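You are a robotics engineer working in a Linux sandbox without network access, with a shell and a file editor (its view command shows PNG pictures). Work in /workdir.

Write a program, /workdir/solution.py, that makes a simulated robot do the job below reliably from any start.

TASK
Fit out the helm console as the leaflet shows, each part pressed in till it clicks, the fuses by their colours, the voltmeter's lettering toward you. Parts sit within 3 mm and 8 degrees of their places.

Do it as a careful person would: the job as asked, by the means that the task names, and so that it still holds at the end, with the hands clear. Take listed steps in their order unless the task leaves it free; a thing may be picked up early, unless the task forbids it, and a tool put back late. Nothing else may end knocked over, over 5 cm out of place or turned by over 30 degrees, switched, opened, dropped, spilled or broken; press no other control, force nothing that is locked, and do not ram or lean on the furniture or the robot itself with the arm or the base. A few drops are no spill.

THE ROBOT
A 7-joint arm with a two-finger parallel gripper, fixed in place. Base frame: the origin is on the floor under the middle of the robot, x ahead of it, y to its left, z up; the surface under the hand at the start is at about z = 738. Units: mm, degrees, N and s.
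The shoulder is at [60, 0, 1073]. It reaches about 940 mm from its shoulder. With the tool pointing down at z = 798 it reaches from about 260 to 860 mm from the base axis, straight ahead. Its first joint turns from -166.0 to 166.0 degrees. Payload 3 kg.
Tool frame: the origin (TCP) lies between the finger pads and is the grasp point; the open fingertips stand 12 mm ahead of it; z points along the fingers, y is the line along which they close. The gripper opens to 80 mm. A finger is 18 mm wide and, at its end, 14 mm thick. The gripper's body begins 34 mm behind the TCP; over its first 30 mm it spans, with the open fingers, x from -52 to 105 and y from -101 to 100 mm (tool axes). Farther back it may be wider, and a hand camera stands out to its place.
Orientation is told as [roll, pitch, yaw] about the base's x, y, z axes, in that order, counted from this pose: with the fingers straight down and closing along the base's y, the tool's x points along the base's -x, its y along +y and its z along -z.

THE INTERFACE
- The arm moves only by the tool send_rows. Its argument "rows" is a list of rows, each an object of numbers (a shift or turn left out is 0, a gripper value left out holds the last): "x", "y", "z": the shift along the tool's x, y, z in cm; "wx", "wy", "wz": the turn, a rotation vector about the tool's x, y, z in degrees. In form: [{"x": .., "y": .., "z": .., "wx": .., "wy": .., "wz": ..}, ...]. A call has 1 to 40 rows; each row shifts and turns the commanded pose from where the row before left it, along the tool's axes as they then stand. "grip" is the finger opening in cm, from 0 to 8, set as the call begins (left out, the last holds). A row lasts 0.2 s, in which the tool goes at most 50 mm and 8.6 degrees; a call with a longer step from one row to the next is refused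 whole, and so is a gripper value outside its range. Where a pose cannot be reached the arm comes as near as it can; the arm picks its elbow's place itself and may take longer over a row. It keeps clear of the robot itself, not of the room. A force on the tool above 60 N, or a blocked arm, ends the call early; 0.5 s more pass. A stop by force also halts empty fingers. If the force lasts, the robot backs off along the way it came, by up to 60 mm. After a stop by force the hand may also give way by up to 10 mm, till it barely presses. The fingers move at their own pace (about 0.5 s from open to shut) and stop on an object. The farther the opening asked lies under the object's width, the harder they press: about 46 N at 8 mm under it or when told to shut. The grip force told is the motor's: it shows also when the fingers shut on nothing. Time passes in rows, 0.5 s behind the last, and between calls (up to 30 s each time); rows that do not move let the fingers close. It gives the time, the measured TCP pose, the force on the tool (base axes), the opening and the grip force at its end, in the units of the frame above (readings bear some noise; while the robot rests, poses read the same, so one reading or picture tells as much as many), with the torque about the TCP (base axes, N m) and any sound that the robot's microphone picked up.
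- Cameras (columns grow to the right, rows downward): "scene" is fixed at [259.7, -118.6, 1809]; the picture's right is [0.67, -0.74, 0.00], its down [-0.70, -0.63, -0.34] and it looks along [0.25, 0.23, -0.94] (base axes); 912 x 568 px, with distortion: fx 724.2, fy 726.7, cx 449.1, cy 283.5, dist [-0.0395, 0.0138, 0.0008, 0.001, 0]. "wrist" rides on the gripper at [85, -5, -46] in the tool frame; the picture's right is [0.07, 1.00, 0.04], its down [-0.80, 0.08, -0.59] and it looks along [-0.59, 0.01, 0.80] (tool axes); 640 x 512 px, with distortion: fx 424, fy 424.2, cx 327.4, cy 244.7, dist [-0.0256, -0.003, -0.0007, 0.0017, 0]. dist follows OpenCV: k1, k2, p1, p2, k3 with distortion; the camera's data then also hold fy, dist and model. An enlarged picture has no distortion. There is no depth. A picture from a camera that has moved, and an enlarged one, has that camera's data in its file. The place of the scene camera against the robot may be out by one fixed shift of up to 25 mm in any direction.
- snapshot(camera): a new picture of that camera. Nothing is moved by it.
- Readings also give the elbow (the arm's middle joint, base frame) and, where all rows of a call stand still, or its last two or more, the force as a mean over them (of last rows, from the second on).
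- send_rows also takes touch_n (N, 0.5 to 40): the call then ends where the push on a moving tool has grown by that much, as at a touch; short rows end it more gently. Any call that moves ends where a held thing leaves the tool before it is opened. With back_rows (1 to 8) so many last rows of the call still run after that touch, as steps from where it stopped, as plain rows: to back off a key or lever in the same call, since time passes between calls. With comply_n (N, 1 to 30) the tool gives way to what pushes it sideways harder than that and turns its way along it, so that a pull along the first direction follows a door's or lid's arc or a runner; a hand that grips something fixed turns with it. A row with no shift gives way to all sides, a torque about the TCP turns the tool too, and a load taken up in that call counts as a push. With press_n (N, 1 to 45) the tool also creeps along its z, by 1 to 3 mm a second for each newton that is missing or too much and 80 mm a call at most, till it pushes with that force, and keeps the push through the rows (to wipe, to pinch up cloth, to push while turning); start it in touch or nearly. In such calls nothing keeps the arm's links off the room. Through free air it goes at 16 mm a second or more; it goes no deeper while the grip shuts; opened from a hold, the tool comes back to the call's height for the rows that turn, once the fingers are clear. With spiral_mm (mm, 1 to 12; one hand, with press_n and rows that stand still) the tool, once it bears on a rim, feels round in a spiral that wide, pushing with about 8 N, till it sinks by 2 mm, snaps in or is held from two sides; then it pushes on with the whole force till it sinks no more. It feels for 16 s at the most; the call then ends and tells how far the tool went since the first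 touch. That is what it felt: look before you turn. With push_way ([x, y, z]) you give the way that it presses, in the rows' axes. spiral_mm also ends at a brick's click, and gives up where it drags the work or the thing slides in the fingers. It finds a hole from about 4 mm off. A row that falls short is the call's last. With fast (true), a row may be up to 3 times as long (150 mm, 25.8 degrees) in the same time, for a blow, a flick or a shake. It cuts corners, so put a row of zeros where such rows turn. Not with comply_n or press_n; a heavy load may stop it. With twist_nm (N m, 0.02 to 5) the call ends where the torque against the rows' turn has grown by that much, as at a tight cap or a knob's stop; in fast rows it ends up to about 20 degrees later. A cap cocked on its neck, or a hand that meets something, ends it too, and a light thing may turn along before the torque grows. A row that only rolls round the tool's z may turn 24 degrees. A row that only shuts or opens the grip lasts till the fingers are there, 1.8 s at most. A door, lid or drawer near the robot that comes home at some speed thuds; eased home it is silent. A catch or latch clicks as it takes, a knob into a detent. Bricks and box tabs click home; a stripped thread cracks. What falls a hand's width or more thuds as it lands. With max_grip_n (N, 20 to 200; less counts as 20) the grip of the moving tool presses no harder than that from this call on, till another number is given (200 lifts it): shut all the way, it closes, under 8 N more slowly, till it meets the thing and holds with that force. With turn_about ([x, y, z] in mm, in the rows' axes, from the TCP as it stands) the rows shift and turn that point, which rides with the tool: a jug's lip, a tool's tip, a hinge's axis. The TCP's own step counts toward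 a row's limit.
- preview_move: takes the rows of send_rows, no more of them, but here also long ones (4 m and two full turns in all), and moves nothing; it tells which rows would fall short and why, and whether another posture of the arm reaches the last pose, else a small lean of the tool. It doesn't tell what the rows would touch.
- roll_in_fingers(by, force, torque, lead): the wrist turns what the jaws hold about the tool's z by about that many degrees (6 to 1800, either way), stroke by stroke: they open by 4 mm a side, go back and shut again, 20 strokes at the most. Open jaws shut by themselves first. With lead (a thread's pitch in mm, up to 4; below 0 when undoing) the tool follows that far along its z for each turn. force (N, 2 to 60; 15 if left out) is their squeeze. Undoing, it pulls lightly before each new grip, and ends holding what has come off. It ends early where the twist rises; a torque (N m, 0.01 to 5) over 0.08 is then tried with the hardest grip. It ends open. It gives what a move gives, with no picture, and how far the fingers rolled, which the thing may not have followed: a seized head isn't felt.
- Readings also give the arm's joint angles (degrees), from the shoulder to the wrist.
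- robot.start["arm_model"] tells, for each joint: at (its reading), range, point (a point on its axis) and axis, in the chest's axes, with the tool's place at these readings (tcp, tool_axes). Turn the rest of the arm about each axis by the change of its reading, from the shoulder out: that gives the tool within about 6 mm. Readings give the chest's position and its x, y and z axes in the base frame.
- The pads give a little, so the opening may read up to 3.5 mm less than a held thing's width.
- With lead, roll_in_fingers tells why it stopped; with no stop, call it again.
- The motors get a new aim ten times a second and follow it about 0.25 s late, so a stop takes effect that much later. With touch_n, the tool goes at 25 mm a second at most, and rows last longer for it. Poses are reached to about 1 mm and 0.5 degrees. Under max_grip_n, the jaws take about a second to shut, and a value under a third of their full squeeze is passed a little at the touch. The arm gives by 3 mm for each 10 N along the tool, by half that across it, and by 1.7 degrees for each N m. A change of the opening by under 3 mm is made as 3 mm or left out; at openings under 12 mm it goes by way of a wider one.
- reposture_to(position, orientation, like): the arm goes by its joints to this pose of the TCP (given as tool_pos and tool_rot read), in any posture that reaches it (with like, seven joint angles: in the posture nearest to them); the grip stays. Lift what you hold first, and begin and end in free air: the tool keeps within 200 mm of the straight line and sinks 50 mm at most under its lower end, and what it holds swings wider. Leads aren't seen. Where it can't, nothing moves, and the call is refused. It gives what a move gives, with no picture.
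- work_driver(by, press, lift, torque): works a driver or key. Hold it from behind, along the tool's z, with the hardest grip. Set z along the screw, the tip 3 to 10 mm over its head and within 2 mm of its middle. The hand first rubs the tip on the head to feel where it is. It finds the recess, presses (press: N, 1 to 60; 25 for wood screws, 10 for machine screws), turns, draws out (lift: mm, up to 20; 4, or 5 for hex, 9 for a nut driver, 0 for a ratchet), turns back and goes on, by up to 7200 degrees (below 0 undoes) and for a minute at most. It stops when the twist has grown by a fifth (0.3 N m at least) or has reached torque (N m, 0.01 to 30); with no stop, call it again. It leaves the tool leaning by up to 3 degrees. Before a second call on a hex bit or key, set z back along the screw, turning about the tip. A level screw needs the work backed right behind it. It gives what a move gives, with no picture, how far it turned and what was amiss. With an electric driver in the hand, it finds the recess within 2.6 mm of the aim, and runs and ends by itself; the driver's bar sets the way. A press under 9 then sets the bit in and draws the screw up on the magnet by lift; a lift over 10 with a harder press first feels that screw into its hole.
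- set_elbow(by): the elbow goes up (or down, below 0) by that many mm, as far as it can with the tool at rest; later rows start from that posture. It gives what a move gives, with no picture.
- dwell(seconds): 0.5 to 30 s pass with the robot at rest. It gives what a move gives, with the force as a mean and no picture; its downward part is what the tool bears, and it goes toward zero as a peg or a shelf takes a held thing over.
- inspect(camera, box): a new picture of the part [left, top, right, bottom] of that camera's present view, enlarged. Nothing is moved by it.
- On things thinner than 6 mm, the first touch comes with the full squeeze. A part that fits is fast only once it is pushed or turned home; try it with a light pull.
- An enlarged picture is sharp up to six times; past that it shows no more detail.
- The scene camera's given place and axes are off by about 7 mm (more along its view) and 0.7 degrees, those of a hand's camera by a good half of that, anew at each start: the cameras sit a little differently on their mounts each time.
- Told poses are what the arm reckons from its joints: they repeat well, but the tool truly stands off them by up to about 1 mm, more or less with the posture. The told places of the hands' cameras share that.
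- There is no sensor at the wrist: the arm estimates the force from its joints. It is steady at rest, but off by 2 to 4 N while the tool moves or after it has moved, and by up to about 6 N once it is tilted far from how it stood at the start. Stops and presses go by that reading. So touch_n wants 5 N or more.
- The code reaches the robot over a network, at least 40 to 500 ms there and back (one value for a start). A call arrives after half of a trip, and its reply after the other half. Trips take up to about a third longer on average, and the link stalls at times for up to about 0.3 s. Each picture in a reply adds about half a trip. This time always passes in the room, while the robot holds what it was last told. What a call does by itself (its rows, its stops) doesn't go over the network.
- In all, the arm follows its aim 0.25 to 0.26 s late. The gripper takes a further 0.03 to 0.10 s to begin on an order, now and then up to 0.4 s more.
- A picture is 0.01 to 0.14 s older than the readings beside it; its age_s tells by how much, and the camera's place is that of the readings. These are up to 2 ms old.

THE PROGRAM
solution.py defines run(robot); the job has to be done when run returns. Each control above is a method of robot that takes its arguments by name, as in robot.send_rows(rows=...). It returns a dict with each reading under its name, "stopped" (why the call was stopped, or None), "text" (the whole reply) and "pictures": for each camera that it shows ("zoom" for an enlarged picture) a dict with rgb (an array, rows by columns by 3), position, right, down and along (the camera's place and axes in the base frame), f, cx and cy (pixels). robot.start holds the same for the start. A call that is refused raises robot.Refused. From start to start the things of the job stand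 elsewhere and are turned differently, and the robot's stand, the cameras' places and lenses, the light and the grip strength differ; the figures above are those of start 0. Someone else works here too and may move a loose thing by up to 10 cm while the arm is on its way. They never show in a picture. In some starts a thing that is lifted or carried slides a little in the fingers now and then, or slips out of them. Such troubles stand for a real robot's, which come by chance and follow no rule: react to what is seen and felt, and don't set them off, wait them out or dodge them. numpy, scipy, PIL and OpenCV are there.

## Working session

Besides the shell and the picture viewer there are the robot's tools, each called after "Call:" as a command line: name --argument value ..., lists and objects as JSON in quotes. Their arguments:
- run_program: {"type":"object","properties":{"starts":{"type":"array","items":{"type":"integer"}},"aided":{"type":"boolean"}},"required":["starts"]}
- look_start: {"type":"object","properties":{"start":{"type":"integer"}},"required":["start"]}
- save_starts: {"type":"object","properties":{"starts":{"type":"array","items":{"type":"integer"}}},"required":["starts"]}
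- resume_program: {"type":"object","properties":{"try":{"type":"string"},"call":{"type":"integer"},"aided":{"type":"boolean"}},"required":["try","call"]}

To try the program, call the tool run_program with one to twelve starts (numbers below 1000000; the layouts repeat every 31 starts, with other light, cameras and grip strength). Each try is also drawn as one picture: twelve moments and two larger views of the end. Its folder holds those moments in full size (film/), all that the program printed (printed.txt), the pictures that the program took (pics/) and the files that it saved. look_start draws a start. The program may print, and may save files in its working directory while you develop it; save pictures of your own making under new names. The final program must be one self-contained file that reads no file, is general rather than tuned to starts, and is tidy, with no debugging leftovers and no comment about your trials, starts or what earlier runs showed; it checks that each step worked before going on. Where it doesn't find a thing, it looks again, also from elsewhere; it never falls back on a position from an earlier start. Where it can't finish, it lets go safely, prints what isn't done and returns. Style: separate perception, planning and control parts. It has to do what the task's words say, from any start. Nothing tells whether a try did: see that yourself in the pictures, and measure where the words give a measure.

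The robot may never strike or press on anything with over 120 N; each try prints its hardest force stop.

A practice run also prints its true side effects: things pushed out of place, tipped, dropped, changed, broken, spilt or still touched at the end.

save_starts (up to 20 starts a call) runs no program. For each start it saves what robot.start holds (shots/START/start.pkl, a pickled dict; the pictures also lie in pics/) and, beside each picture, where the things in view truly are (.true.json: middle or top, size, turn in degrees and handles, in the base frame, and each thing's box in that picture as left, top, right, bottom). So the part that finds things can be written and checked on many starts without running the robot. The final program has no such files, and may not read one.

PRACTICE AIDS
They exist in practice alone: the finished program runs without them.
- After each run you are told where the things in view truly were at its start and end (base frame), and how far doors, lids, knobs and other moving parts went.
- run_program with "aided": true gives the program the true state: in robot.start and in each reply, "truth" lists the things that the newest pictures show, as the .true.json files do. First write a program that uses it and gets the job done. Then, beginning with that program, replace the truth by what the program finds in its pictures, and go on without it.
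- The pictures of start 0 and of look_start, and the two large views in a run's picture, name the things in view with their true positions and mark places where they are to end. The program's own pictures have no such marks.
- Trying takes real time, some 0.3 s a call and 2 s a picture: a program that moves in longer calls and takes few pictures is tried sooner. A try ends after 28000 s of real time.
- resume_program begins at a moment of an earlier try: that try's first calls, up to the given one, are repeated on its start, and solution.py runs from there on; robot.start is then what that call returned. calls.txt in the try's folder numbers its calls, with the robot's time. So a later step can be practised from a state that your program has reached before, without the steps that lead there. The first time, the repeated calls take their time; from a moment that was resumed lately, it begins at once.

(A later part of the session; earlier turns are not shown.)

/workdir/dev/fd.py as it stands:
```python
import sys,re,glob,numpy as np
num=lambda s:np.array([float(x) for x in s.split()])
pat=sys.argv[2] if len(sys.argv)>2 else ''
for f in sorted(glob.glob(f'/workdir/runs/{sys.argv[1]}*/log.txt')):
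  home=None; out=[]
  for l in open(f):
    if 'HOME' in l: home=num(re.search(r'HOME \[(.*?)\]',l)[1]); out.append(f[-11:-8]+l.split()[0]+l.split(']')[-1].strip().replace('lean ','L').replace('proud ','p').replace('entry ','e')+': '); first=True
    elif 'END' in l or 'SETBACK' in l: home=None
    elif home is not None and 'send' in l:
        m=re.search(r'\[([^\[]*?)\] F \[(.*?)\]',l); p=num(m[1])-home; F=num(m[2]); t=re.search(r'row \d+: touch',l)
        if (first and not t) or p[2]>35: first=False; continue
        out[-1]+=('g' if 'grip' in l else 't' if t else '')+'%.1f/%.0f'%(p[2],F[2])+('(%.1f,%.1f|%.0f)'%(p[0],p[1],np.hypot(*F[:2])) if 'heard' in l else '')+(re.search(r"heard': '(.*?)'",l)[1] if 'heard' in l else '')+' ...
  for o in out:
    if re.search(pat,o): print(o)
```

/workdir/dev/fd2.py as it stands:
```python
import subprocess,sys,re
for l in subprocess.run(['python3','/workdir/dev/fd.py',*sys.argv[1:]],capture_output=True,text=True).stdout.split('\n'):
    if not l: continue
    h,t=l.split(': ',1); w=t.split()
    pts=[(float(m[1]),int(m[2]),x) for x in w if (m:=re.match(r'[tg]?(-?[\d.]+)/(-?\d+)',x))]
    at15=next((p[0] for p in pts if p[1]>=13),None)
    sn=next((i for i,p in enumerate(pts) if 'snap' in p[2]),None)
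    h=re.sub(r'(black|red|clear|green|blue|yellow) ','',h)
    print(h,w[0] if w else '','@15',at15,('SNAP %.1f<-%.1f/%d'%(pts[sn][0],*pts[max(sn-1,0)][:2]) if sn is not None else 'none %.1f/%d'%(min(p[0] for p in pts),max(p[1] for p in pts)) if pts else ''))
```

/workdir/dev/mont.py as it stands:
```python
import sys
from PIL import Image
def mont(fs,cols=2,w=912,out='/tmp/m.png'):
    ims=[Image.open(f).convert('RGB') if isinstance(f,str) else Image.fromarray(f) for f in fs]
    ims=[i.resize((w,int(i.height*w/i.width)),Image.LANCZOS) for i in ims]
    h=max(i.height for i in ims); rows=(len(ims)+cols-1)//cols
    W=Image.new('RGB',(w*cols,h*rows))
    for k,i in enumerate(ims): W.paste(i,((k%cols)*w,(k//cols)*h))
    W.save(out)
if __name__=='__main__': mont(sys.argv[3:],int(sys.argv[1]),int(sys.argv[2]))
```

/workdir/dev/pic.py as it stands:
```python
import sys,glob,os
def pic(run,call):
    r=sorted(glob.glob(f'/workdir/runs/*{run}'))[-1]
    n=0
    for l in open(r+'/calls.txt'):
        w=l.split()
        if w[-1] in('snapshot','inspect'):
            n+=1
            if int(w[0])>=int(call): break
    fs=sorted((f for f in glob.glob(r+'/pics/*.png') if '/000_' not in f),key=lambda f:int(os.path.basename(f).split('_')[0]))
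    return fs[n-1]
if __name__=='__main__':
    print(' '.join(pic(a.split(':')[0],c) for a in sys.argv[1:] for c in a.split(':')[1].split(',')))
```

```bash
cd /workdir && for k in cover relay switch voltm outlet; do python3 dev/fd2.py 026 $k | awk 'NR<=9 || /^174/'; done | sed 's/ p0.0//' | paste - - ; python3 dev/fd2.py 026 'rocker|boot' | sed 's/ p0.0//' | grep -E '^(163|171|172|173|174)' | paste - -
```

```text
163[409]cover L9 e10.3 1.9/6 @15 0.5 SNAP 0.5<-1.9/6	164[349]cover L0 e10.5 t7.6/-0 @15 None SNAP -1.1<--0.1/5
166[366]cover L0 e9.8 t2.4/4 @15 2.0 SNAP 0.8<-1.9/18	167[384]cover L1 e10.1 1.9/6 @15 0.9 SNAP 0.9<-1.9/6
168[311]cover L1 e9.5 2.3/4 @15 None SNAP 1.5<-2.3/4	169[343]cover L0 e10.3 t2.5/0 @15 2.3 SNAP 1.1<-2.1/33
170[384]cover L0 e9.5 1.8/5 @15 1.6 SNAP 0.8<-1.5/20	171[415]cover L0 e9.5 t1.7/-1 @15 0.6 SNAP 0.6<-1.4/12
172[376]cover L0 e9.6 t10.1/0 @15 2.4 SNAP 1.4<-2.3/29	174[388]cover L0 e10.4 t2.1/1 @15 None SNAP 1.0<-1.9/7
163[431]relay L50 e11.1 t7.5/1 @15 4.7 SNAP -0.7<-0.9/22	163[485]relay L45 e11.1 t6.7/2 @15 5.3 SNAP 0.2<-2.2/20
164[393]relay L56 e11.3 t8.9/-2 @15 5.6 SNAP 0.2<-4.1/29	164[433]relay L51 e11.3 t9.5/-2 @15 5.7 none -0.7/42
164[459]relay press 16.1/0 @15 6.1 SNAP 0.0<-3.6/35	166[395]relay L62 e10.6 t6.6/-4 @15 3.8 SNAP 0.3<-2.0/11
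166[429]relay L62 e10.6 t5.5/-0 @15 None SNAP 0.6<-2.1/10	167[407]relay L62 e10.9 t8.6/0 @15 8.5 SNAP 0.6<-3.6/25
167[460]relay L62 e10.9 t8.8/3 @15 8.5 SNAP 0.1<-3.0/24	174[411]relay L61 e11.2 t9.4/4 @15 8.2 SNAP -0.2<-4.0/30
174[443]relay L62 e11.2 t9.8/5 @15 6.0 SNAP 0.1<-4.2/30	163[522]switch grip L45 e11.8 1.1/5 @15 0.1 SNAP 0.1<-0.9/10
164[519]switch grip L2 e12.0 t0.2/-1(0.4,0.1|2)snap @15 None SNAP 0.2<-0.2/-1	166[458]switch grip L10 e11.2 t1.7/3 @15 1.5 SNAP 0.2<-1.4/29
167[493]switch grip L0 e11.5 t1.2/2 @15 None SNAP 0.1<-1.0/6	168[453]switch grip L0 e10.9 1.2/3 @15 None SNAP 0.1<-1.2/3
169[463]switch grip L10 e11.8 t8.6/-1 @15 0.2 SNAP 0.2<-1.2/10	170[502]switch grip L0 e10.9 1.1/5 @15 0.9 SNAP 0.1<-0.8/35
171[528]switch grip L40 e10.9 t1.5/2 @15 1.2 SNAP 0.5<-1.2/14	172[476]switch grip L0 e11.0 t2.3/2 @15 None SNAP 1.0<-2.1/9
174[475]switch grip L0 e11.9 t1.2/2 @15 0.9 SNAP 0.1<-1.2/15	163[546]voltmeter L10 e20.0 2.0/4 @15 1.8 SNAP 0.8<-1.8/16
164[539]voltmeter L1 e20.3 t2.7/1 @15 2.4 SNAP 1.0<-1.9/37	166[490]voltmeter L0 e19.0 t2.2/1 @15 1.8 SNAP 0.8<-1.6/32
167[515]voltmeter L0 e19.5 t1.8/2 @15 1.7 SNAP 0.7<-1.4/25	168[475]voltmeter L0 e18.4 t2.6/-2 @15 2.2 SNAP 1.2<-2.2/15
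169[490]voltmeter L20 e19.9 1.6/7 @15 0.6 SNAP 0.6<-1.6/7	170[532]voltmeter L1 e18.5 t2.0/-0 @15 1.7 SNAP 0.5<-1.4/37
171[554]voltmeter L0 e18.5 t2.8/2 @15 None SNAP 1.7<-2.6/6	172[500]voltmeter L1 e18.7 t2.1/2 @15 1.9 SNAP 0.6<-1.6/36
174[507]voltmeter L1 e20.1 t2.1/-0 @15 1.9 SNAP 0.4<-1.6/26	163[878]outlet L0 e27.3 t1.2/2 @15 0.1 SNAP 0.1<-0.9/12
164[851]outlet L0 e27.8 t1.5/1 @15 1.1 SNAP 0.1<-1.2/13	167[776]outlet L0 e26.8 t1.4/2 @15 None SNAP 0.2<-1.1/5
168[773]outlet L0 e25.2 t1.8/2 @15 None SNAP 0.6<-1.8/2	170[900]outlet L0 e25.3 0.9/3 @15 0.6 SNAP -0.4<-0.6/13
171[829]outlet L0 e25.3 t0.5/1 @15 0.2 SNAP -0.9<-0.2/14	172[757]outlet L2 e25.5 t1.5/1 @15 0.1 SNAP 0.1<-1.1/10
173[721]outlet L10 e25.2 t1.5/1 @15 None SNAP 0.0<-1.1/7	174[830]outlet L0 e27.5 t5.4/5 @15 5.3 SNAP 4.1<-5.2/15
163[571]boot L28 e15.8 t4.5/1 @15 4.3 none -2.6/27	163[586]boot press 21.1/1 @15 4.3 SNAP 3.0<-4.2/30
163[615]boot L0 e15.8 t4.6/1 @15 4.5 SNAP 3.3<-4.4/23	163[647]rocker L57 e26.3 0.7/4 @15 0.5 SNAP -0.2<-0.5/14
163[691]rocker L52 e26.3 t-0.5/-1 @15 -1.0 SNAP -2.1<--1.5/24	163[789]rocker L1 e26.3 t2.5/1 @15 2.2 SNAP 1.1<-2.2/17
163[841]rocker L50 e26.3 0.6/2 @15 None none -6.0/2	163[849]rocker press 30.3/1 @15 1.8 SNAP 0.5<-1.5/16
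171[576]boot L0 e14.6 t14.3/1 @15 14.3 none 14.3/17	171[587]boot L1 e14.6 t14.6/1 @15 14.4 none 14.3/24
171[598]boot L0 e14.6 t13.9/1 @15 3.6 SNAP 2.5<-3.6/13	171[623]boot L1 e14.6 t13.9/1 @15 4.2 SNAP 2.6<-3.9/27
171[670]rocker L56 e24.3 t2.8/4 @15 2.6 SNAP 1.6<-2.5/26	171[703]rocker L36 e24.3 t3.6/-1 @15 1.4 SNAP 0.3<-1.1/13
171[767]rocker L1 e24.3 t2.4/2 @15 2.1 SNAP 1.0<-2.0/19	171[798]rocker L51 e24.3 t2.6/-0 @15 2.3 SNAP 1.0<-1.9/32
172[534]boot L10 e14.7 t3.3/-1(-0.4,-0.3|2)snap @15 None SNAP 3.3<-3.3/-1	172[553]boot L0 e14.7 t14.6/0 @15 None SNAP 3.5<-4.8/0
172[577]rocker L58 e24.5 t1.4/0 @15 1.1 SNAP 0.0<-0.9/31	172[613]rocker L51 e24.5 -0.1/-2 @15 None none -4.0/-1
172[621]rocker press 29.1/-1 @15 0.5 SNAP -0.8<-0.4/34	172[670]rocker L0 e24.5 t2.6/-0 @15 2.3 SNAP 1.3<-2.1/34
172[721]rocker L51 e24.5 t1.9/1 @15 1.7 SNAP 0.8<-1.4/32	173[518]boot L0 e14.5 t4.2/2 @15 None SNAP 2.4<-3.3/9
173[541]boot L20 e14.5 t12.9/1 @15 None SNAP 1.9<-3.6/1	173[566]rocker L58 e24.2 t2.1/2 @15 1.6 SNAP -1.3<-0.6/32
173[598]rocker L36 e24.2 t2.3/1 @15 2.2 SNAP -0.9<-0.4/34	173[654]rocker L0 e24.2 t2.7/-0 @15 2.5 SNAP -0.6<-0.5/37
173[690]rocker L46 e24.2 2.0/5 @15 1.7 SNAP -2.0<--1.1/30	174[539]boot L0 e15.9 t4.3/-2 @15 4.0 SNAP -3.1<-0.9/28
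174[572]boot L0 e15.9 t4.4/-1 @15 2.6 SNAP -2.9<-0.9/30	174[628]rocker L59 e26.5 t1.5/-0 @15 None SNAP 0.2<-1.0/6
174[675]rocker L35 e26.5 t1.7/1 @15 1.4 SNAP 0.5<-1.3/16	174[761]rocker L1 e26.5 t1.9/1 @15 1.7 SNAP 0.6<-1.7/17
174[794]rocker L51 e26.5 -1.3/1 @15 None none -3.2/2	174[801]rocker press 30.1/-2 @15 None SNAP 0.1<-1.1/7
```

```bash
cd /workdir && W=170 dev/lg 026_start166 724 760 | grep -v -e ' repo ' | head -40; grep -E 'PLAN|SEAT' runs/026_start166/log.txt | tail -12 | cut -c1-200; python3 dev/mont.py 3 640 $(python3 dev/pic.py 026_start166:728,729,730,732,733,734)
```

```text
[724] send {'grip': 5.2} [589.6 134.9 792.1] F [0.3 -0.7 -1.] gap 51.8 
[725] send [609.5 135.1 854.1] F [-2. 0.9 -1.8] gap 51.8 
[725] END set_down None
[725] PLAN black rocker [248. -128. -20.3] up [0. 0. 1.] (True, 'w', 20, 'lean', 0, 0, 'cost', ([0.1, 0. , 0. , 0.1]), 'proud', 0.0) 0.3 s
[725] BEGIN take
[726] send {'grip': 3.2} [609.4 135.1 853.6] F [-1.9 1. -1.2] gap 38.4 
[729] CONFIRM rocker False [0. 0. 0. 0. 0. 0.]
[730] ADD None None [277.2 -165.5 -17.5] 0.0 [75. 93. 90.]
[730] SETBACK the part is not as it was seen
[730] SCAN [248. -128. -20.3] ()
[732] ADD None None [289.9 -31.5 -17.5] 0.0 [240.8 155.3 90.]
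[732] SCAN [-542. -118. -40.] (400, (-60, 60))
[735] ADD None None [-600.4 -11.4 -17.7] 0.0 [217.8 196.7 90.]
[735] SCAN [-542. 166. -40.] (400, (-60, 60))
[737] ADD None None [-489.2 283.8 -17.6] 0.0 [206.4 213.1 90.]
[738] ADD None None [-670.3 254.2 -17.6] 0.0 [139.5 14.4 90.]
[738] SCAN [-249.3 166. -40.] (400, (-60, 60))
[740] ADD None None [-238. 309.4 -17.5] 0.0 [233.9 219. 90.]
[740] SCAN [-249.3 -118. -40.] (400, (-60, 60))
[743] ADD None None [-252.3 -2.7 -17.6] 0.0 [152.8 185.8 90.]
[743] SCAN [43.3 -118. -40.] (400, (-60, 60))
[745] ADD None None [233. -23.1 -17.5] 0.0 [161. 151.4 90.]
[745] SCAN [43.3 166. -40.] (400, (-60, 60))
[747] SCAN [336. 166. -40.] (400, (-60, 60))
[749] ADD None None [411.1 283.6 -17.3] 0.0 [219.9 144.9 90.]
[749] SCAN [336. -118. -40.] (400, (-60, 60))
[751] ADD None None [322.9 -10.5 -17.4] 0.0 [158.4 296.7 90.]
[751] SCAN [-502.5 95.5 -17.6] (240,)
[755] ADD None None [-534. 161.5 -17.6] 0.0 [153.4 164.2 90.]
[755] SCAN [-624.2 142. -17.6] (240,)
[757] SCAN [260.9 0.5 -34.] (240,)
[639] PLAN black rocker [-328.2  -52.8  -28.7] up [ 1.  -0.   0.1] (False, 'w', 40, 'lean', 0, 0, 'cost', array([0., 0., 0., 5.]), 'proud', 0.0) 2.1 s
[639] PLAN black rocker [ 18.6 147.9 -28.5] up [ 1.  -0.   0.1] ('drag', 0, array([ 178.7, -160.2,   -0.1])) 10.4 s
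[658] PLAN black rocker [ 18.6 147.9 -28.5] up [ 1.  -0.   0.1] ('drag', 0, array([ 178.7, -160.2,   -0.1])) 10.7 s
[658] PLAN black rocker [-277.   -78.   -28.6] up [1.  0.  0.1] (True, 'w', 40, 'lean', 34, 51, 'cost', array([1.6, 0. , 2. , 3.6]), 'proud', 0.0) 1.6 s
[690] SEAT black rocker True
[690] PLAN black rocker [ 18.6 147.9 -28.5] up [ 1.  -0.   0.1] ('drag', 0, array([ 178.7, -160.2,   -0.1])) 11.2 s
[706] PLAN black rocker [253.3 155.6 -28.5] up [ 1.  -0.   0.1] (False, 'w', 40, 'lean', 49, 36, 'cost', array([2.3, 0.1, 0. , 5.6]), 'proud', 0.0) 4.8 s
[725] PLAN black rocker [ 248.  -128.   -20.3] up [0. 0. 1.] (True, 'w', 20, 'lean', 0, 0, 'cost', array([0.1, 0. , 0. , 0.1]), 'proud', 0.0) 0.3 s
[827] SEAT black rocker False
[827] PLAN red rocker [ -86.7 -177.4  -28.7] up [ 1.  -0.   0.1] (False, 'w', 40, 'lean', 0, 0, 'cost', array([0. , 0. , 0. , 5.7]), 'proud', 0.0) 2.5 s
[846] PLAN red rocker [-102.  -178.   -28.6] up [1.  0.  0.1] (True, 'w', 40, 'lean', 49, 36, 'cost', array([2.3, 0.2, 1.2, 3.7]), 'proud', 0.0) 2.0 s
[878] SEAT red rocker True
```

View /tmp/m.png

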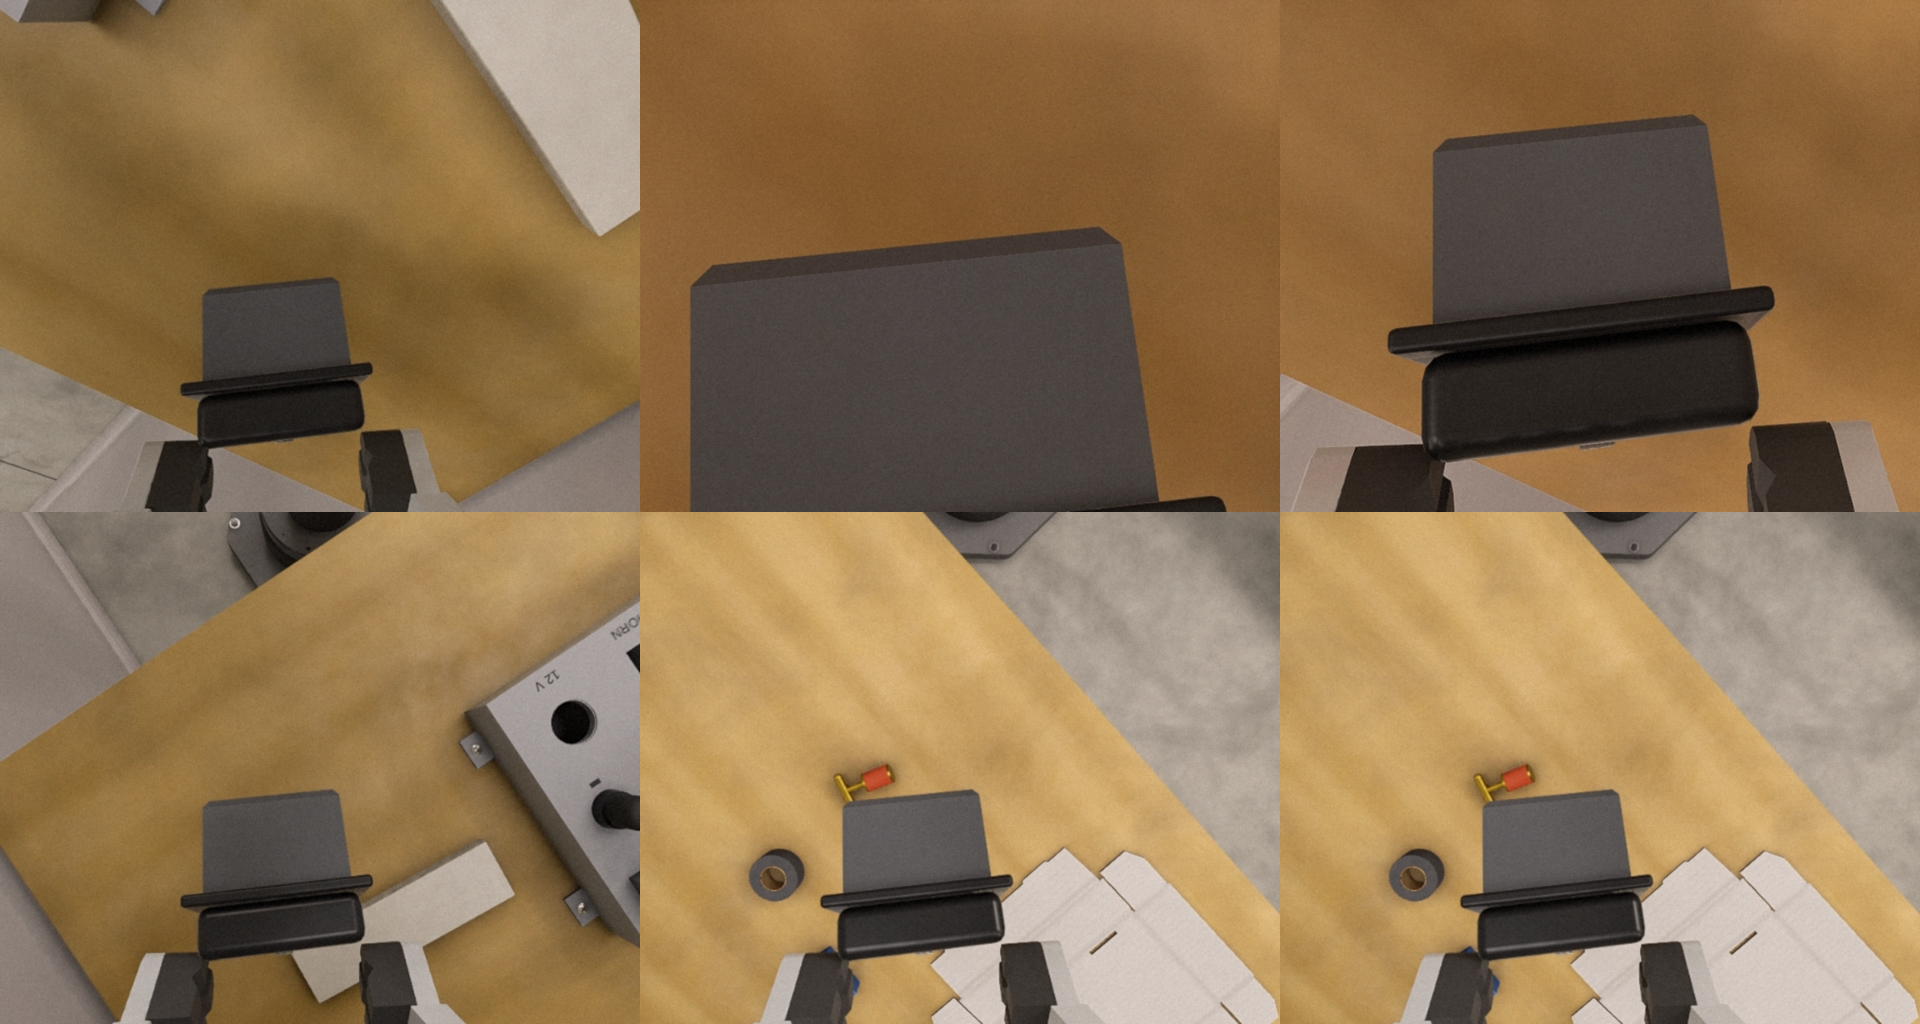

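```bash
cd /workdir && W=170 dev/lg 026_start166 706 728 | grep -v ADD; d=runs/026_start166; python3 dev/mont.py 3 640 $d/dbg_07[12]*_hand.jpg $(python3 dev/pic.py 026_start166:720); grep -h "'grip'" runs/02[3-6]*/log.txt | awk '{g=$4; sub(/}/,"",g); for(i=1;i<=NF;i++) if($i=="gap") x=$(i+1); if(g>0 && (x-10*g>1.5 || x-10*g<-1.5)) print}' | cut -c1-150 | head -30
```

```text
[706] END drag None
[706] PLAN black rocker [253.3 155.6 -28.5] up [1. -0. 0.1] (False, 'w', 40, 'lean', 49, 36, 'cost', ([2.3, 0.1, 0. , 5.6]), 'proud', 0.0) 4.8 s
[706] BEGIN take
[707] send {'grip': 5.2} [768.9 284.2 955.9] F [1.1 -0.1 -0.6] gap 52.3 
[708] repo [779.2 292.3 824.] F [-0.2 -1.7 1.4] gap 52.3 
[710] CONFIRM rocker True [-0.6 1. 0. 0. 0. -0.5]
[711] send {'grip': 5.2} [779.1 292.6 824.1] F [-0.2 -1.8 1.3] gap 52.3 
[712] send {'touch_n': 8} [778.5 309.6 788.3] F [0.6 -2.9 1.8] gap 52.3 
[713] send {'touch_n': 7} [778. 319.4 765.1] F [-0.1 -3.2 -0.4] gap 52.3 
[714] CONFIRM rocker True [0.1 -0.7 0. -0. 0. -0.6]
[715] send {'grip': 0.0} [778. 319.4 765.4] F [-0.2 -3.2 -0.4] gap 38.9 
[716] INHAND [-0.2 -0. -0.3 -0.1 0.3 0.] origin [0. -0.3 0.1] 0.64
[717] send [777.8 319.7 774.8] F [0.7 -3.3 -0.9] gap 38.9 
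[718] send [777.8 292.8 823.9] F [-0.2 -3.5 0.] gap 38.9 
[718] END take None
[718] BEGIN set_down
[719] repo [609.8 134.8 853.1] F [-1.2 0.5 -2.] gap 38.9 
[721] INHAND [0. -0.1 -0. 0. -0.1 -0.] origin [-0. 0.1 0.] 0.6
[722] send {'touch_n': 8} [589. 135.2 802.9] F [0.3 0.3 -0.5] gap 38.9 
[723] send {'touch_n': 6} [589.6 134.9 792.1] F [0.3 -0.8 -0.4] gap 38.9 @ 10: touch 
[724] send {'grip': 5.2} [589.6 134.9 792.1] F [0.3 -0.7 -1.] gap 51.8 
[725] send [609.5 135.1 854.1] F [-2. 0.9 -1.8] gap 51.8 
[725] END set_down None
[725] PLAN black rocker [248. -128. -20.3] up [0. 0. 1.] (True, 'w', 20, 'lean', 0, 0, 'cost', ([0.1, 0. , 0. , 0.1]), 'proud', 0.0) 0.3 s
[725] BEGIN take
[726] send {'grip': 3.2} [609.4 135.1 853.6] F [-1.9 1. -1.2] gap 38.4 
[727] repo [586.3 135.4 853.5] F [1.4 0.1 0.7] gap 38.4 
[149]     send {'grip': 0.0} [ 448.9 -120.6  750. ] F [ 0.7  0.  -0.6] gap 17.0  
[180]     send {'grip': 0.0} [ 421.4 -170.2  750.5] F [ 1.4 -0.7  0. ] gap 17.0  
[200]     send {'grip': 0.0} [ 415.4 -172.9  752.5] F [ 5.1 -2.  -1.6] gap 17.0  
[220]     send {'grip': 0.0} [ 413.6 -173.   752.4] F [ 6.1 -3.6 -1.8] gap 17.0  
[240]     send {'grip': 0.0} [ 415.4 -171.6  752.3] F [ 3.4 -3.9 -4.3] gap 17.0  
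[268]     send {'grip': 0.0} [597.1 132.7 808.5] F [ 0.2 -0.8 -1.9] gap 17.3  
[269]     send {'grip': 0.0} [597.1 132.7 808.5] F [ 0.3 -0.8 -2. ] gap 17.0  
[289]     send {'grip': 0.0} [ 643.7 -160.6  750.2] F [-0.1  0.3 -1.1] gap 17.0  
[309]     send {'grip': 0.0} [ 581.5 -111.5  752.6] F [-2.1 -0.7  0.5] gap 17.0  
[333]     send {'grip': 0.0} [596.5 155.7 808.7] F [ 2.3  0.4 -3.2] gap 17.3  
[334]     send {'grip': 0.0} [596.5 155.6 808.7] F [ 2.4  0.4 -3.2] gap 17.0  
[353]     send {'grip': 0.0} [ 718.1 -208.   751.4] F [ 3.5  0.3 -1.5] gap 16.6  
[374]     send {'grip': 0.0} [ 649.9 -148.7  752.5] F [ 1.6 -0.6  2.2] gap 17.0  
[401]     send {'grip': 0.0} [595.1 178.2 808.7] F [ 1.  -1.3 -0.7] gap 17.3  
[402]     send {'grip': 0.0} [595.1 178.2 808.7] F [ 0.9 -1.3 -0.8] gap 17.0  
[422]     send {'grip': 0.0} [638.8 -49.  751.5] F [ 0.4  0.8 -2.1] gap 17.0  
[444]     send {'grip': 0.0} [ 649.5 -147.7  752.5] F [-1.4  0.2 -1.6] gap 17.0  
[468]     send {'grip': 0.0} [593.8 200.6 808.3] F [ 1.6  1.7 -1.8] gap 17.3  
[469]     send {'grip': 0.0} [593.8 200.6 808.3] F [ 1.7  1.6 -1.8] gap 17.0  
[487]     send {'grip': 0.0} [595.5 -60.9 750.1] F [ 3.5  2.  -0.8] gap 17.0  
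[508]     send {'grip': 0.0} [ 629.3 -115.6  752.8] F [ 1.7 -0.6 -0.8] gap 17.0  
[534]     send {'grip': 0.0} [593.3 223.2 809.3] F [ 0.3 -0.2  1.6] gap 17.3  
[535]     send {'grip': 0.0} [593.3 223.2 809.3] F [ 0.1 -0.3  1.8] gap 17.0  
[554]     send {'grip': 0.0} [371.4 -48.2 761.8] F [ 2.3  1.4 -1.7] gap 32.5  
[587]     send {'grip': 0.0} [400.2 431.4 754.8] F [0.7 1.1 0.7] gap 26.5  
[623]     send {'grip': 0.0} [460.4 547.9 754.8] F [ 2.6 -2.2 -2.2] gap 26.5  
[661]     send {'grip': 0.0} [707.  418.3 765.9] F [1.7 0.4 0. ] gap 8.6  
[696]     send {'grip': 0.0} [383.1 329.7 769. ] F [ 2.   0.6 -1.1] gap 46.1  
[726]     send {'grip': 0.0} [351.6 109.  754.4] F [ 1.   1.3 -1.8] gap 14.2  
[759]     send {'grip': 0.0} [496.3 476.6 754.1] F [2.3 0.3 1.5] gap 15.0  
```

View /tmp/m.png

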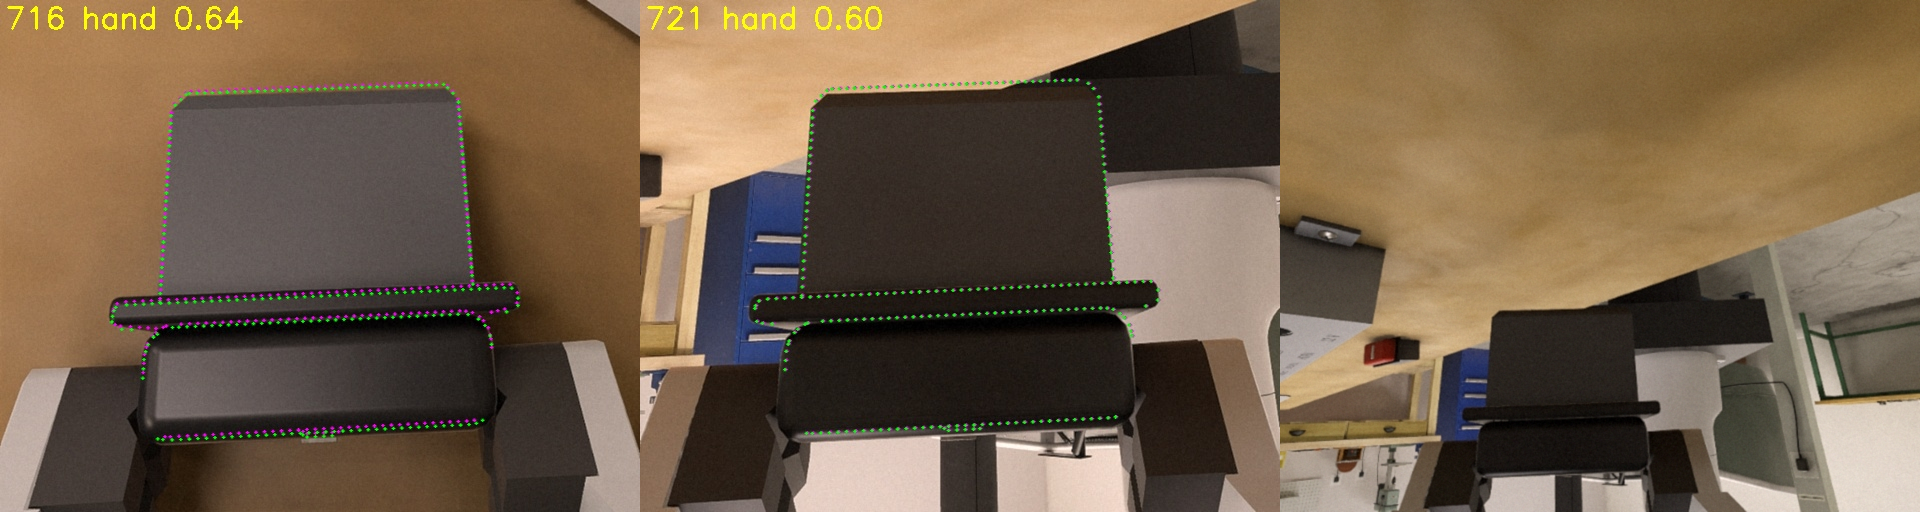

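```bash
cd /workdir && grep "'grip'" runs/02[3-6]*/log.txt | awk '{g=$4; sub(/}/,"",g); g+=0; for(i=1;i<=NF;i++) if($i=="gap") x=$(i+1); if(g>0 && (x-10*g>1.5 || x-10*g<-1.5)) print}' | sed 's/  */ /g' | cut -c6-150 | head -20; echo; grep -v -e ': touch' runs/02[3-6]*/log.txt | grep -E 'stopped|thud|leaves|left' | sed 's/  */ /g' | cut -c6-260 | head -40
```

```text
025_start160/log.txt:[111] send {'grip': 2.43} [686.2 27.3 874.3] F [ 0.6 1.2 -0.7] gap 22.7 
025_start160/log.txt:[115] send {'grip': 2.43} [ 717.2 -285.9 840.2] F [ 1.7 -0.6 0.1] gap 22.7 
025_start160/log.txt:[816] send {'grip': 4.19} [577.6 -14.8 864.8] F [-1.9 1.3 -1.7] gap 43.5 
025_start160/log.txt:[820] send {'grip': 4.19} [490.8 275.4 855.2] F [ 0.5 0.5 -0.7] gap 43.5 
025_start161/log.txt:[372] send {'grip': 4.2} [507.3 452.7 866.8] F [ 0.7 1. -1.6] gap 43.7 
025_start161/log.txt:[378] send {'grip': 4.2} [238.8 417.1 942.2] F [-0.8 2.1 -2.4] gap 43.7 
025_start161/log.txt:[382] send {'grip': 4.2} [241.3 382.9 812.7] F [-0.1 -0.2 -2.1] gap 43.7 
025_start162/log.txt:[827] send {'grip': 4.42} [349. 425.5 859.5] F [ 1. 1.9 -1.1] gap 45.9 
025_start162/log.txt:[831] send {'grip': 4.42} [ 70.8 730.1 844.1] F [ 0.2 1.4 -0.1] gap 45.9 
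026_start166/log.txt:[726] send {'grip': 3.2} [609.4 135.1 853.6] F [-1.9 1. -1.2] gap 38.4 
026_start170/log.txt:[884] send {'grip': 4.32} [305.7 478.3 865.7] F [ 0.9 -1.4 -0.7] gap 44.9 
026_start170/log.txt:[889] send {'grip': 4.32} [-116.9 465.7 852.7] F [ 0.5 -0.7 -0.6] gap 44.9 
026_start171/log.txt:[815] send {'grip': 4.31} [330.3 408.8 850.8] F [-0.9 1.7 -2.7] gap 44.9 
026_start171/log.txt:[819] send {'grip': 4.31} [203.5 391. 840.6] F [0. 0.7 0. ] gap 44.9 

025_start162/log.txt:[228] send [351.5 578.9 802.7] F [-1.6 -2.2 2.3] gap 17.9 stopped in row 3: the force on the tool passed its limit at 68 N (the readings are from after the stop) 
026_start165/log.txt:[252] send [445.9 497.4 804.2] F [-1.7 0.3 3.4] gap 18.1 stopped in row 4: the force on the tool passed its limit at 60 N (the readings are from after the stop) 
026_start169/log.txt:[139] send {'touch_n': 6} [233.3 318.8 746.9] F [-1.3 0. -0.6] gap 18.7 stopped in row 9: the force on the tool passed its limit at 60 N (the readings are from after the stop) 
026_start170/log.txt:[291] send [190.6 598.9 811.7] F [ 0.3 -0.2 0.6] gap 17.4 stopped in row 4: the force on the tool passed its limit at 60 N (the readings are from after the stop) 
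026_start174/log.txt:[588] send [449.5 343.3 799.8] F [-1.5 -1.7 -0.7] gap 20.9 stopped in row 3: the force on the tool passed its limit at 69 N (the readings are from after the stop) {'heard': 'snap'}
```

```bash
cd /workdir && export W=130; dev/lg 025_start162 221 230; echo; dev/lg 026_start169 136 141; echo; dev/lg 026_start170 283 293; echo; dev/lg 026_start174 580 590; grep -A3 -B3 -E '^ *(228) ' runs/025_start162/calls.txt | cut -c1-200
```

```text
[221] send {'touch_n': 7} [351.6 578.9 805.8] F [-2.8 -0.4 8.5] gap 17.9 
[222] send [351.6 579.4 804.6] F [-2.8 5. 14.8] gap 17.9 
[223] send [350.7 579.2 803.] F [1.4 2.9 14.4] gap 17.9 
[224] send [350.5 578.8 802.9] F [-2.5 -0.6 27.3] gap 17.9 
[225] send [350.8 578.9 803.] F [-5.4 8.2 26.1] gap 17.9 
[226] send [350.9 578.7 803.] F [-6.3 7.2 26.4] gap 17.9 
[227] send [351.1 578.7 802.9] F [2.8 -1.1 35.] gap 17.9 
[228] send [351.5 578.9 802.7] F [-1.6 -2.2 2.3] gap 17.9 @ 3: the force on the tool passed its limit at 68 N (the readings are fr
[229] send [351.9 579. 803.7] F [-5.6 7. 6.1] gap 17.9 
[230] send {'grip': 2.46} [351.8 578.9 803.9] F [0.6 1.9 -0.4] gap 24.8 

[137] INHAND [-0.1 -0.1 -0.2 0.1 -0.2 -0.] origin [-0.1 0. 0.2] 0.87
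[138] send {'touch_n': 8} [233.1 318.7 755.9] F [-1.1 0. -0.1] gap 18.7 
[139] send {'touch_n': 6} [233.3 318.8 746.9] F [-1.3 0. -0.6] gap 18.7 @ 9: the force on the tool passed its limit at 60 N (the r
[139] ADD red fuse [-86. -180. -39.6] 1.5 [-1. 0. 0.]
[140] send {'grip': 3.14} [233.3 318.8 746.7] F [-1.2 0.7 -0.6] gap 31.9 
[141] send [233.1 318.5 811.3] F [-1.1 -0.3 -1.5] gap 31.9 
[141] END set_down None
[141] PLAN red fuse [384.3 -79.2 -39.6] up [-1. 0. 0.] (False, 'w', 19, 'lean', 10, 10, 'cost', ([0.3, 0.8, 1.1, 10.9]), 'proud', 
[141] PLAN red fuse [-86. -180. -39.6] up [-1. 0. 0.] (True, 'w', 19, 'lean', 52, 35, 'cost', ([3.2, 1.7, 2.4, 7.3]), 'proud', 2.6
[141] BEGIN take

[283] INHAND [-0.1 0.3 -0.2 -0.1 -0.3 0.] origin [-0.1 -0.3 0.3] 0.76
[283] HOME [191.9 598.9 809.6] blue fuse lean 35 proud 2.8 entry 6.3
[284] send {'touch_n': 9} [192.1 599.5 824.5] F [-0.4 -2.2 0.3] gap 17.4 
[285] send {'touch_n': 7} [190.7 599.7 816.] F [-0.9 1.1 2.4] gap 17.4 @ 9: touch 
[286] send [190.6 599.5 815.5] F [-3. 1.5 6.4] gap 17.4 
[287] send [190.6 599.4 815.] F [-2.2 -0.4 11.1] gap 17.4 
[288] send [190.8 599.5 814.1] F [-2. 1. 13.3] gap 17.4 
[289] send [190.8 599.5 813.8] F [-2.1 -0.6 18.6] gap 17.4 
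[290] send [190.9 599.3 813.7] F [-2.4 -0.5 24.] gap 17.4 
[291] send [190.6 598.9 811.7] F [0.3 -0.2 0.6] gap 17.4 @ 4: the force on the tool passed its limit at 60 N (the readings are fro
[292] send [190.6 598.9 811.7] F [-1.8 -2.5 1.9] gap 17.4 
[293] send {'grip': 2.4} [192. 599.4 812.] F [1.2 -1.1 -0.2] gap 24.4 

[580] send [450. 344.2 805.6] F [-1.7 -0.8 5.6] gap 21.2 
[581] send [450.2 344.1 805.6] F [-3.5 -0.5 9.9] gap 21.2 
[582] send [450.3 344. 805.3] F [-2.9 -0.4 13.2] gap 21.2 
[583] send [450.1 343.9 804.3] F [-1.3 0.4 14.8] gap 21.2 
[584] send [450.1 343.6 803.9] F [-1.2 0.4 17.4] gap 20.9 
[585] send [450.1 343.7 803.8] F [-2.7 -0.6 22.1] gap 20.9 
[586] send [450.1 343.8 803.7] F [-1.7 -0.6 25.8] gap 20.9 
[587] send [450. 343.9 803.6] F [-1. -0.4 29.8] gap 20.9 
[588] send [449.5 343.3 799.8] F [-1.5 -1.7 -0.7] gap 20.9 @ 3: the force on the tool passed its limit at 69 N (the readings are f
[589] send [449.5 343.3 799.8] F [-3.7 -3.2 -0.3] gap 20.9 
[590] send {'grip': 2.82} [450.4 343.9 800.1] F [-1.8 -1.6 -2.1] gap 28.1 
225 362.9 s send_rows
226 364.1 s send_rows
227 365.2 s send_rows
228 366.9 s send_rows
229 368.4 s send_rows
230 370.6 s send_rows
231 372.2 s send_rows
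```

```bash
cd /workdir && r=runs/026_start; python3 dev/mont.py 4 480 ${r}163/dbg_083[0-8]_hand.jpg ${r}165/dbg_060[0-6]_hand.jpg ${r}171/dbg_073[5-9]_hand.jpg ${r}171/dbg_0740_hand.jpg ${r}174/dbg_0504_hand.jpg ${r}174/dbg_0647_hand.jpg ${r}174/dbg_0672_hand.jpg ${r}174/dbg_0791_hand.jpg ${r}174/dbg_0827_hand.jpg ${r}173/dbg_0541_hand.jpg; for a in "163 820 839" "165 590 607" "171 725 741" "174 632 648" "174 655 673"; do set -- $a; W=140 dev/lg 026_start$1 $2 $3 | grep -E 'PLAN|INHAND|repo|grip.: 0.0'|tail -5; done
```

```text
[832] INHAND [-0.1 0. -0.2 0. -0.6 -0.] origin [-0. 0. 0.4] 0.67
[835] repo [558.9 347.7 944.8] F [0. 3.4 0.8] gap 41.1 
[836] repo [559.2 347.5 853.8] F [0.1 1.6 1.7] gap 41.1 
[838] INHAND [0.2 -0.1 12.3 0. 0.1 -0.] origin [-6.1 7.6 -7.5] 0.6
[839] repo [564.9 340.4 862.2] F [-0.4 2.8 1.3] gap 41.1 
[600] INHAND [-0. -0.1 -0.1 0. -0.2 -0.] origin [0.2 -0.1 0.] 0.7
[603] repo [406.9 533.6 1015.4] F [1.8 0.8 -1.] gap 17.9 
[604] repo [407.8 533.5 864.8] F [1. 1.6 0.6] gap 17.9 
[606] INHAND [1.4 -0.3 1.5 0.1 7.1 -0.] origin [-1.5 1. -3.4] 0.75
[607] repo [408.2 533.8 867.] F [1.3 1.4 0.9] gap 17.9 
[727] repo [-2.8 474.6 811.1] F [2.1 -1.6 1.4] gap 50.9 
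[734] send {'grip': 0.0} [23.5 479.4 752.1] F [1.1 -0.8 1.8] gap 37.7 
[735] INHAND [0.3 -0. 0.3 -0. 0.2 -0.] origin [0.4 0.1 0.1] 0.58
[738] repo [78.3 497.2 839.3] F [-0.6 0.4 -0.5] gap 37.7 
[740] INHAND [-0. -0.1 1.9 0.1 7.2 -0.] origin [1. 1. -1.9] 0.63
[636] PLAN black rocker [-124. -130.6 -30.2] up [1. -0. 0.1] (False, 'w', 42, 'lean', 11, 11, 'cost', ([1.1, 0.1, 0. , 7.]), 'proud', 0.0) 1
[638] repo [223. 487.9 899.2] F [-0.1 -2.9 -2.7] gap 53.4 
[639] repo [181.6 423.1 820.5] F [-1.9 -1.4 -0.8] gap 53.4 
[646] send {'grip': 0.0} [188.5 424. 755.5] F [-0.5 -1.4 -0.5] gap 40.6 
[647] INHAND [-0. 0.1 -0.2 0. -0.4 -0.] origin [-0. -0.1 0.2] 0.22
[666] INHAND [0.2 0.1 0.2 0. -0.2 -0.] origin [0.3 -0.1 -0.1] 0.55
[669] repo [284. 425.2 903.3] F [1. -2. 0.7] gap 41.2 
[670] repo [284.2 425.6 858.1] F [-0.4 -1.2 1.9] gap 41.2 
[672] INHAND [2.4 -0. 3.2 0. 0.1 -0.] origin [0.1 -0. -4.1] 0.56
[673] repo [283.9 426.7 862.8] F [0. 0.1 0.5] gap 41.2 
```

View /tmp/m.png

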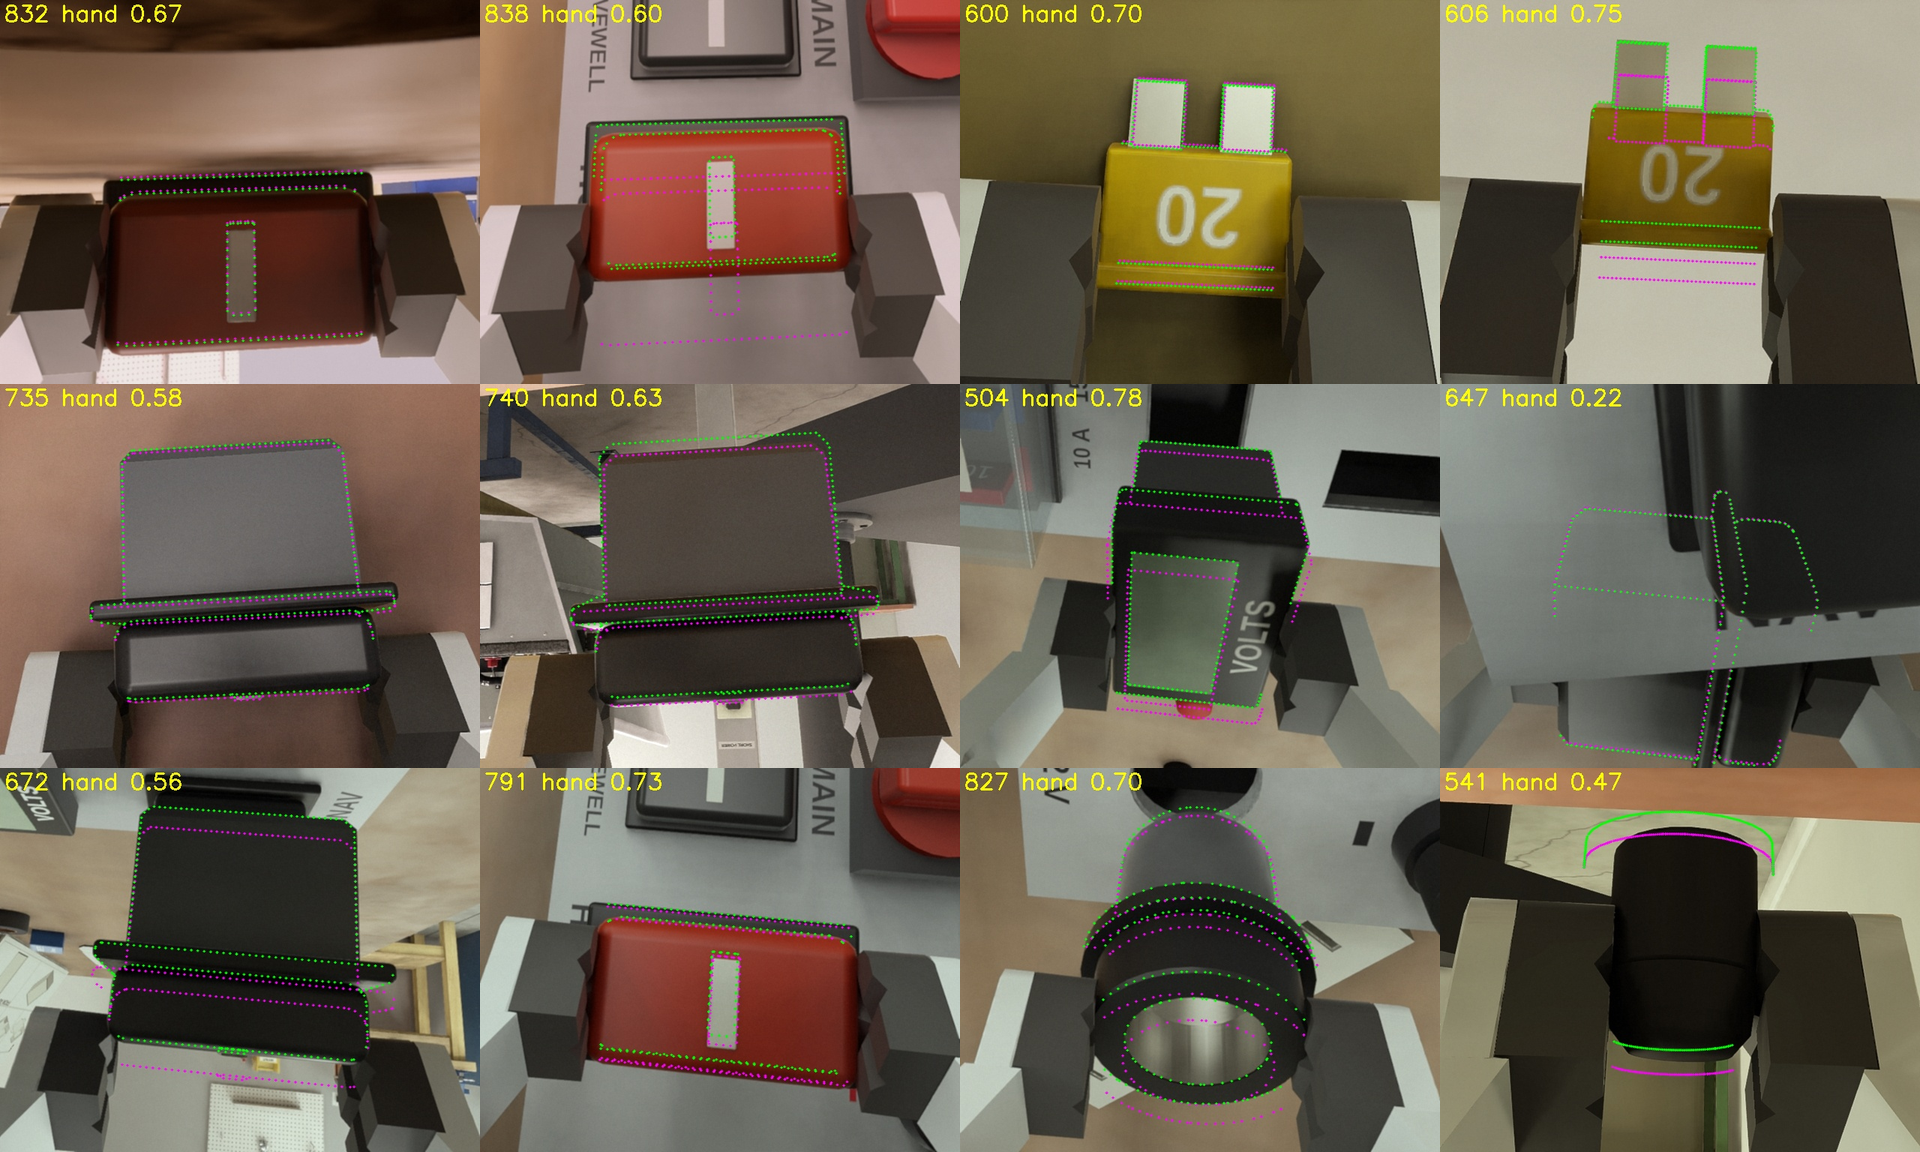

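```bash
cd /workdir && grep -l spiral_mm runs/*/log.txt runs/*/printed.txt 2>/dev/null; grep -n spiral dev/e*.py | head; grep -h -B1 -A1 spiral_mm runs/*/log.txt | sed 's/  */ /g' | cut -c1-330 | head -40
```

```text
(no output)
```

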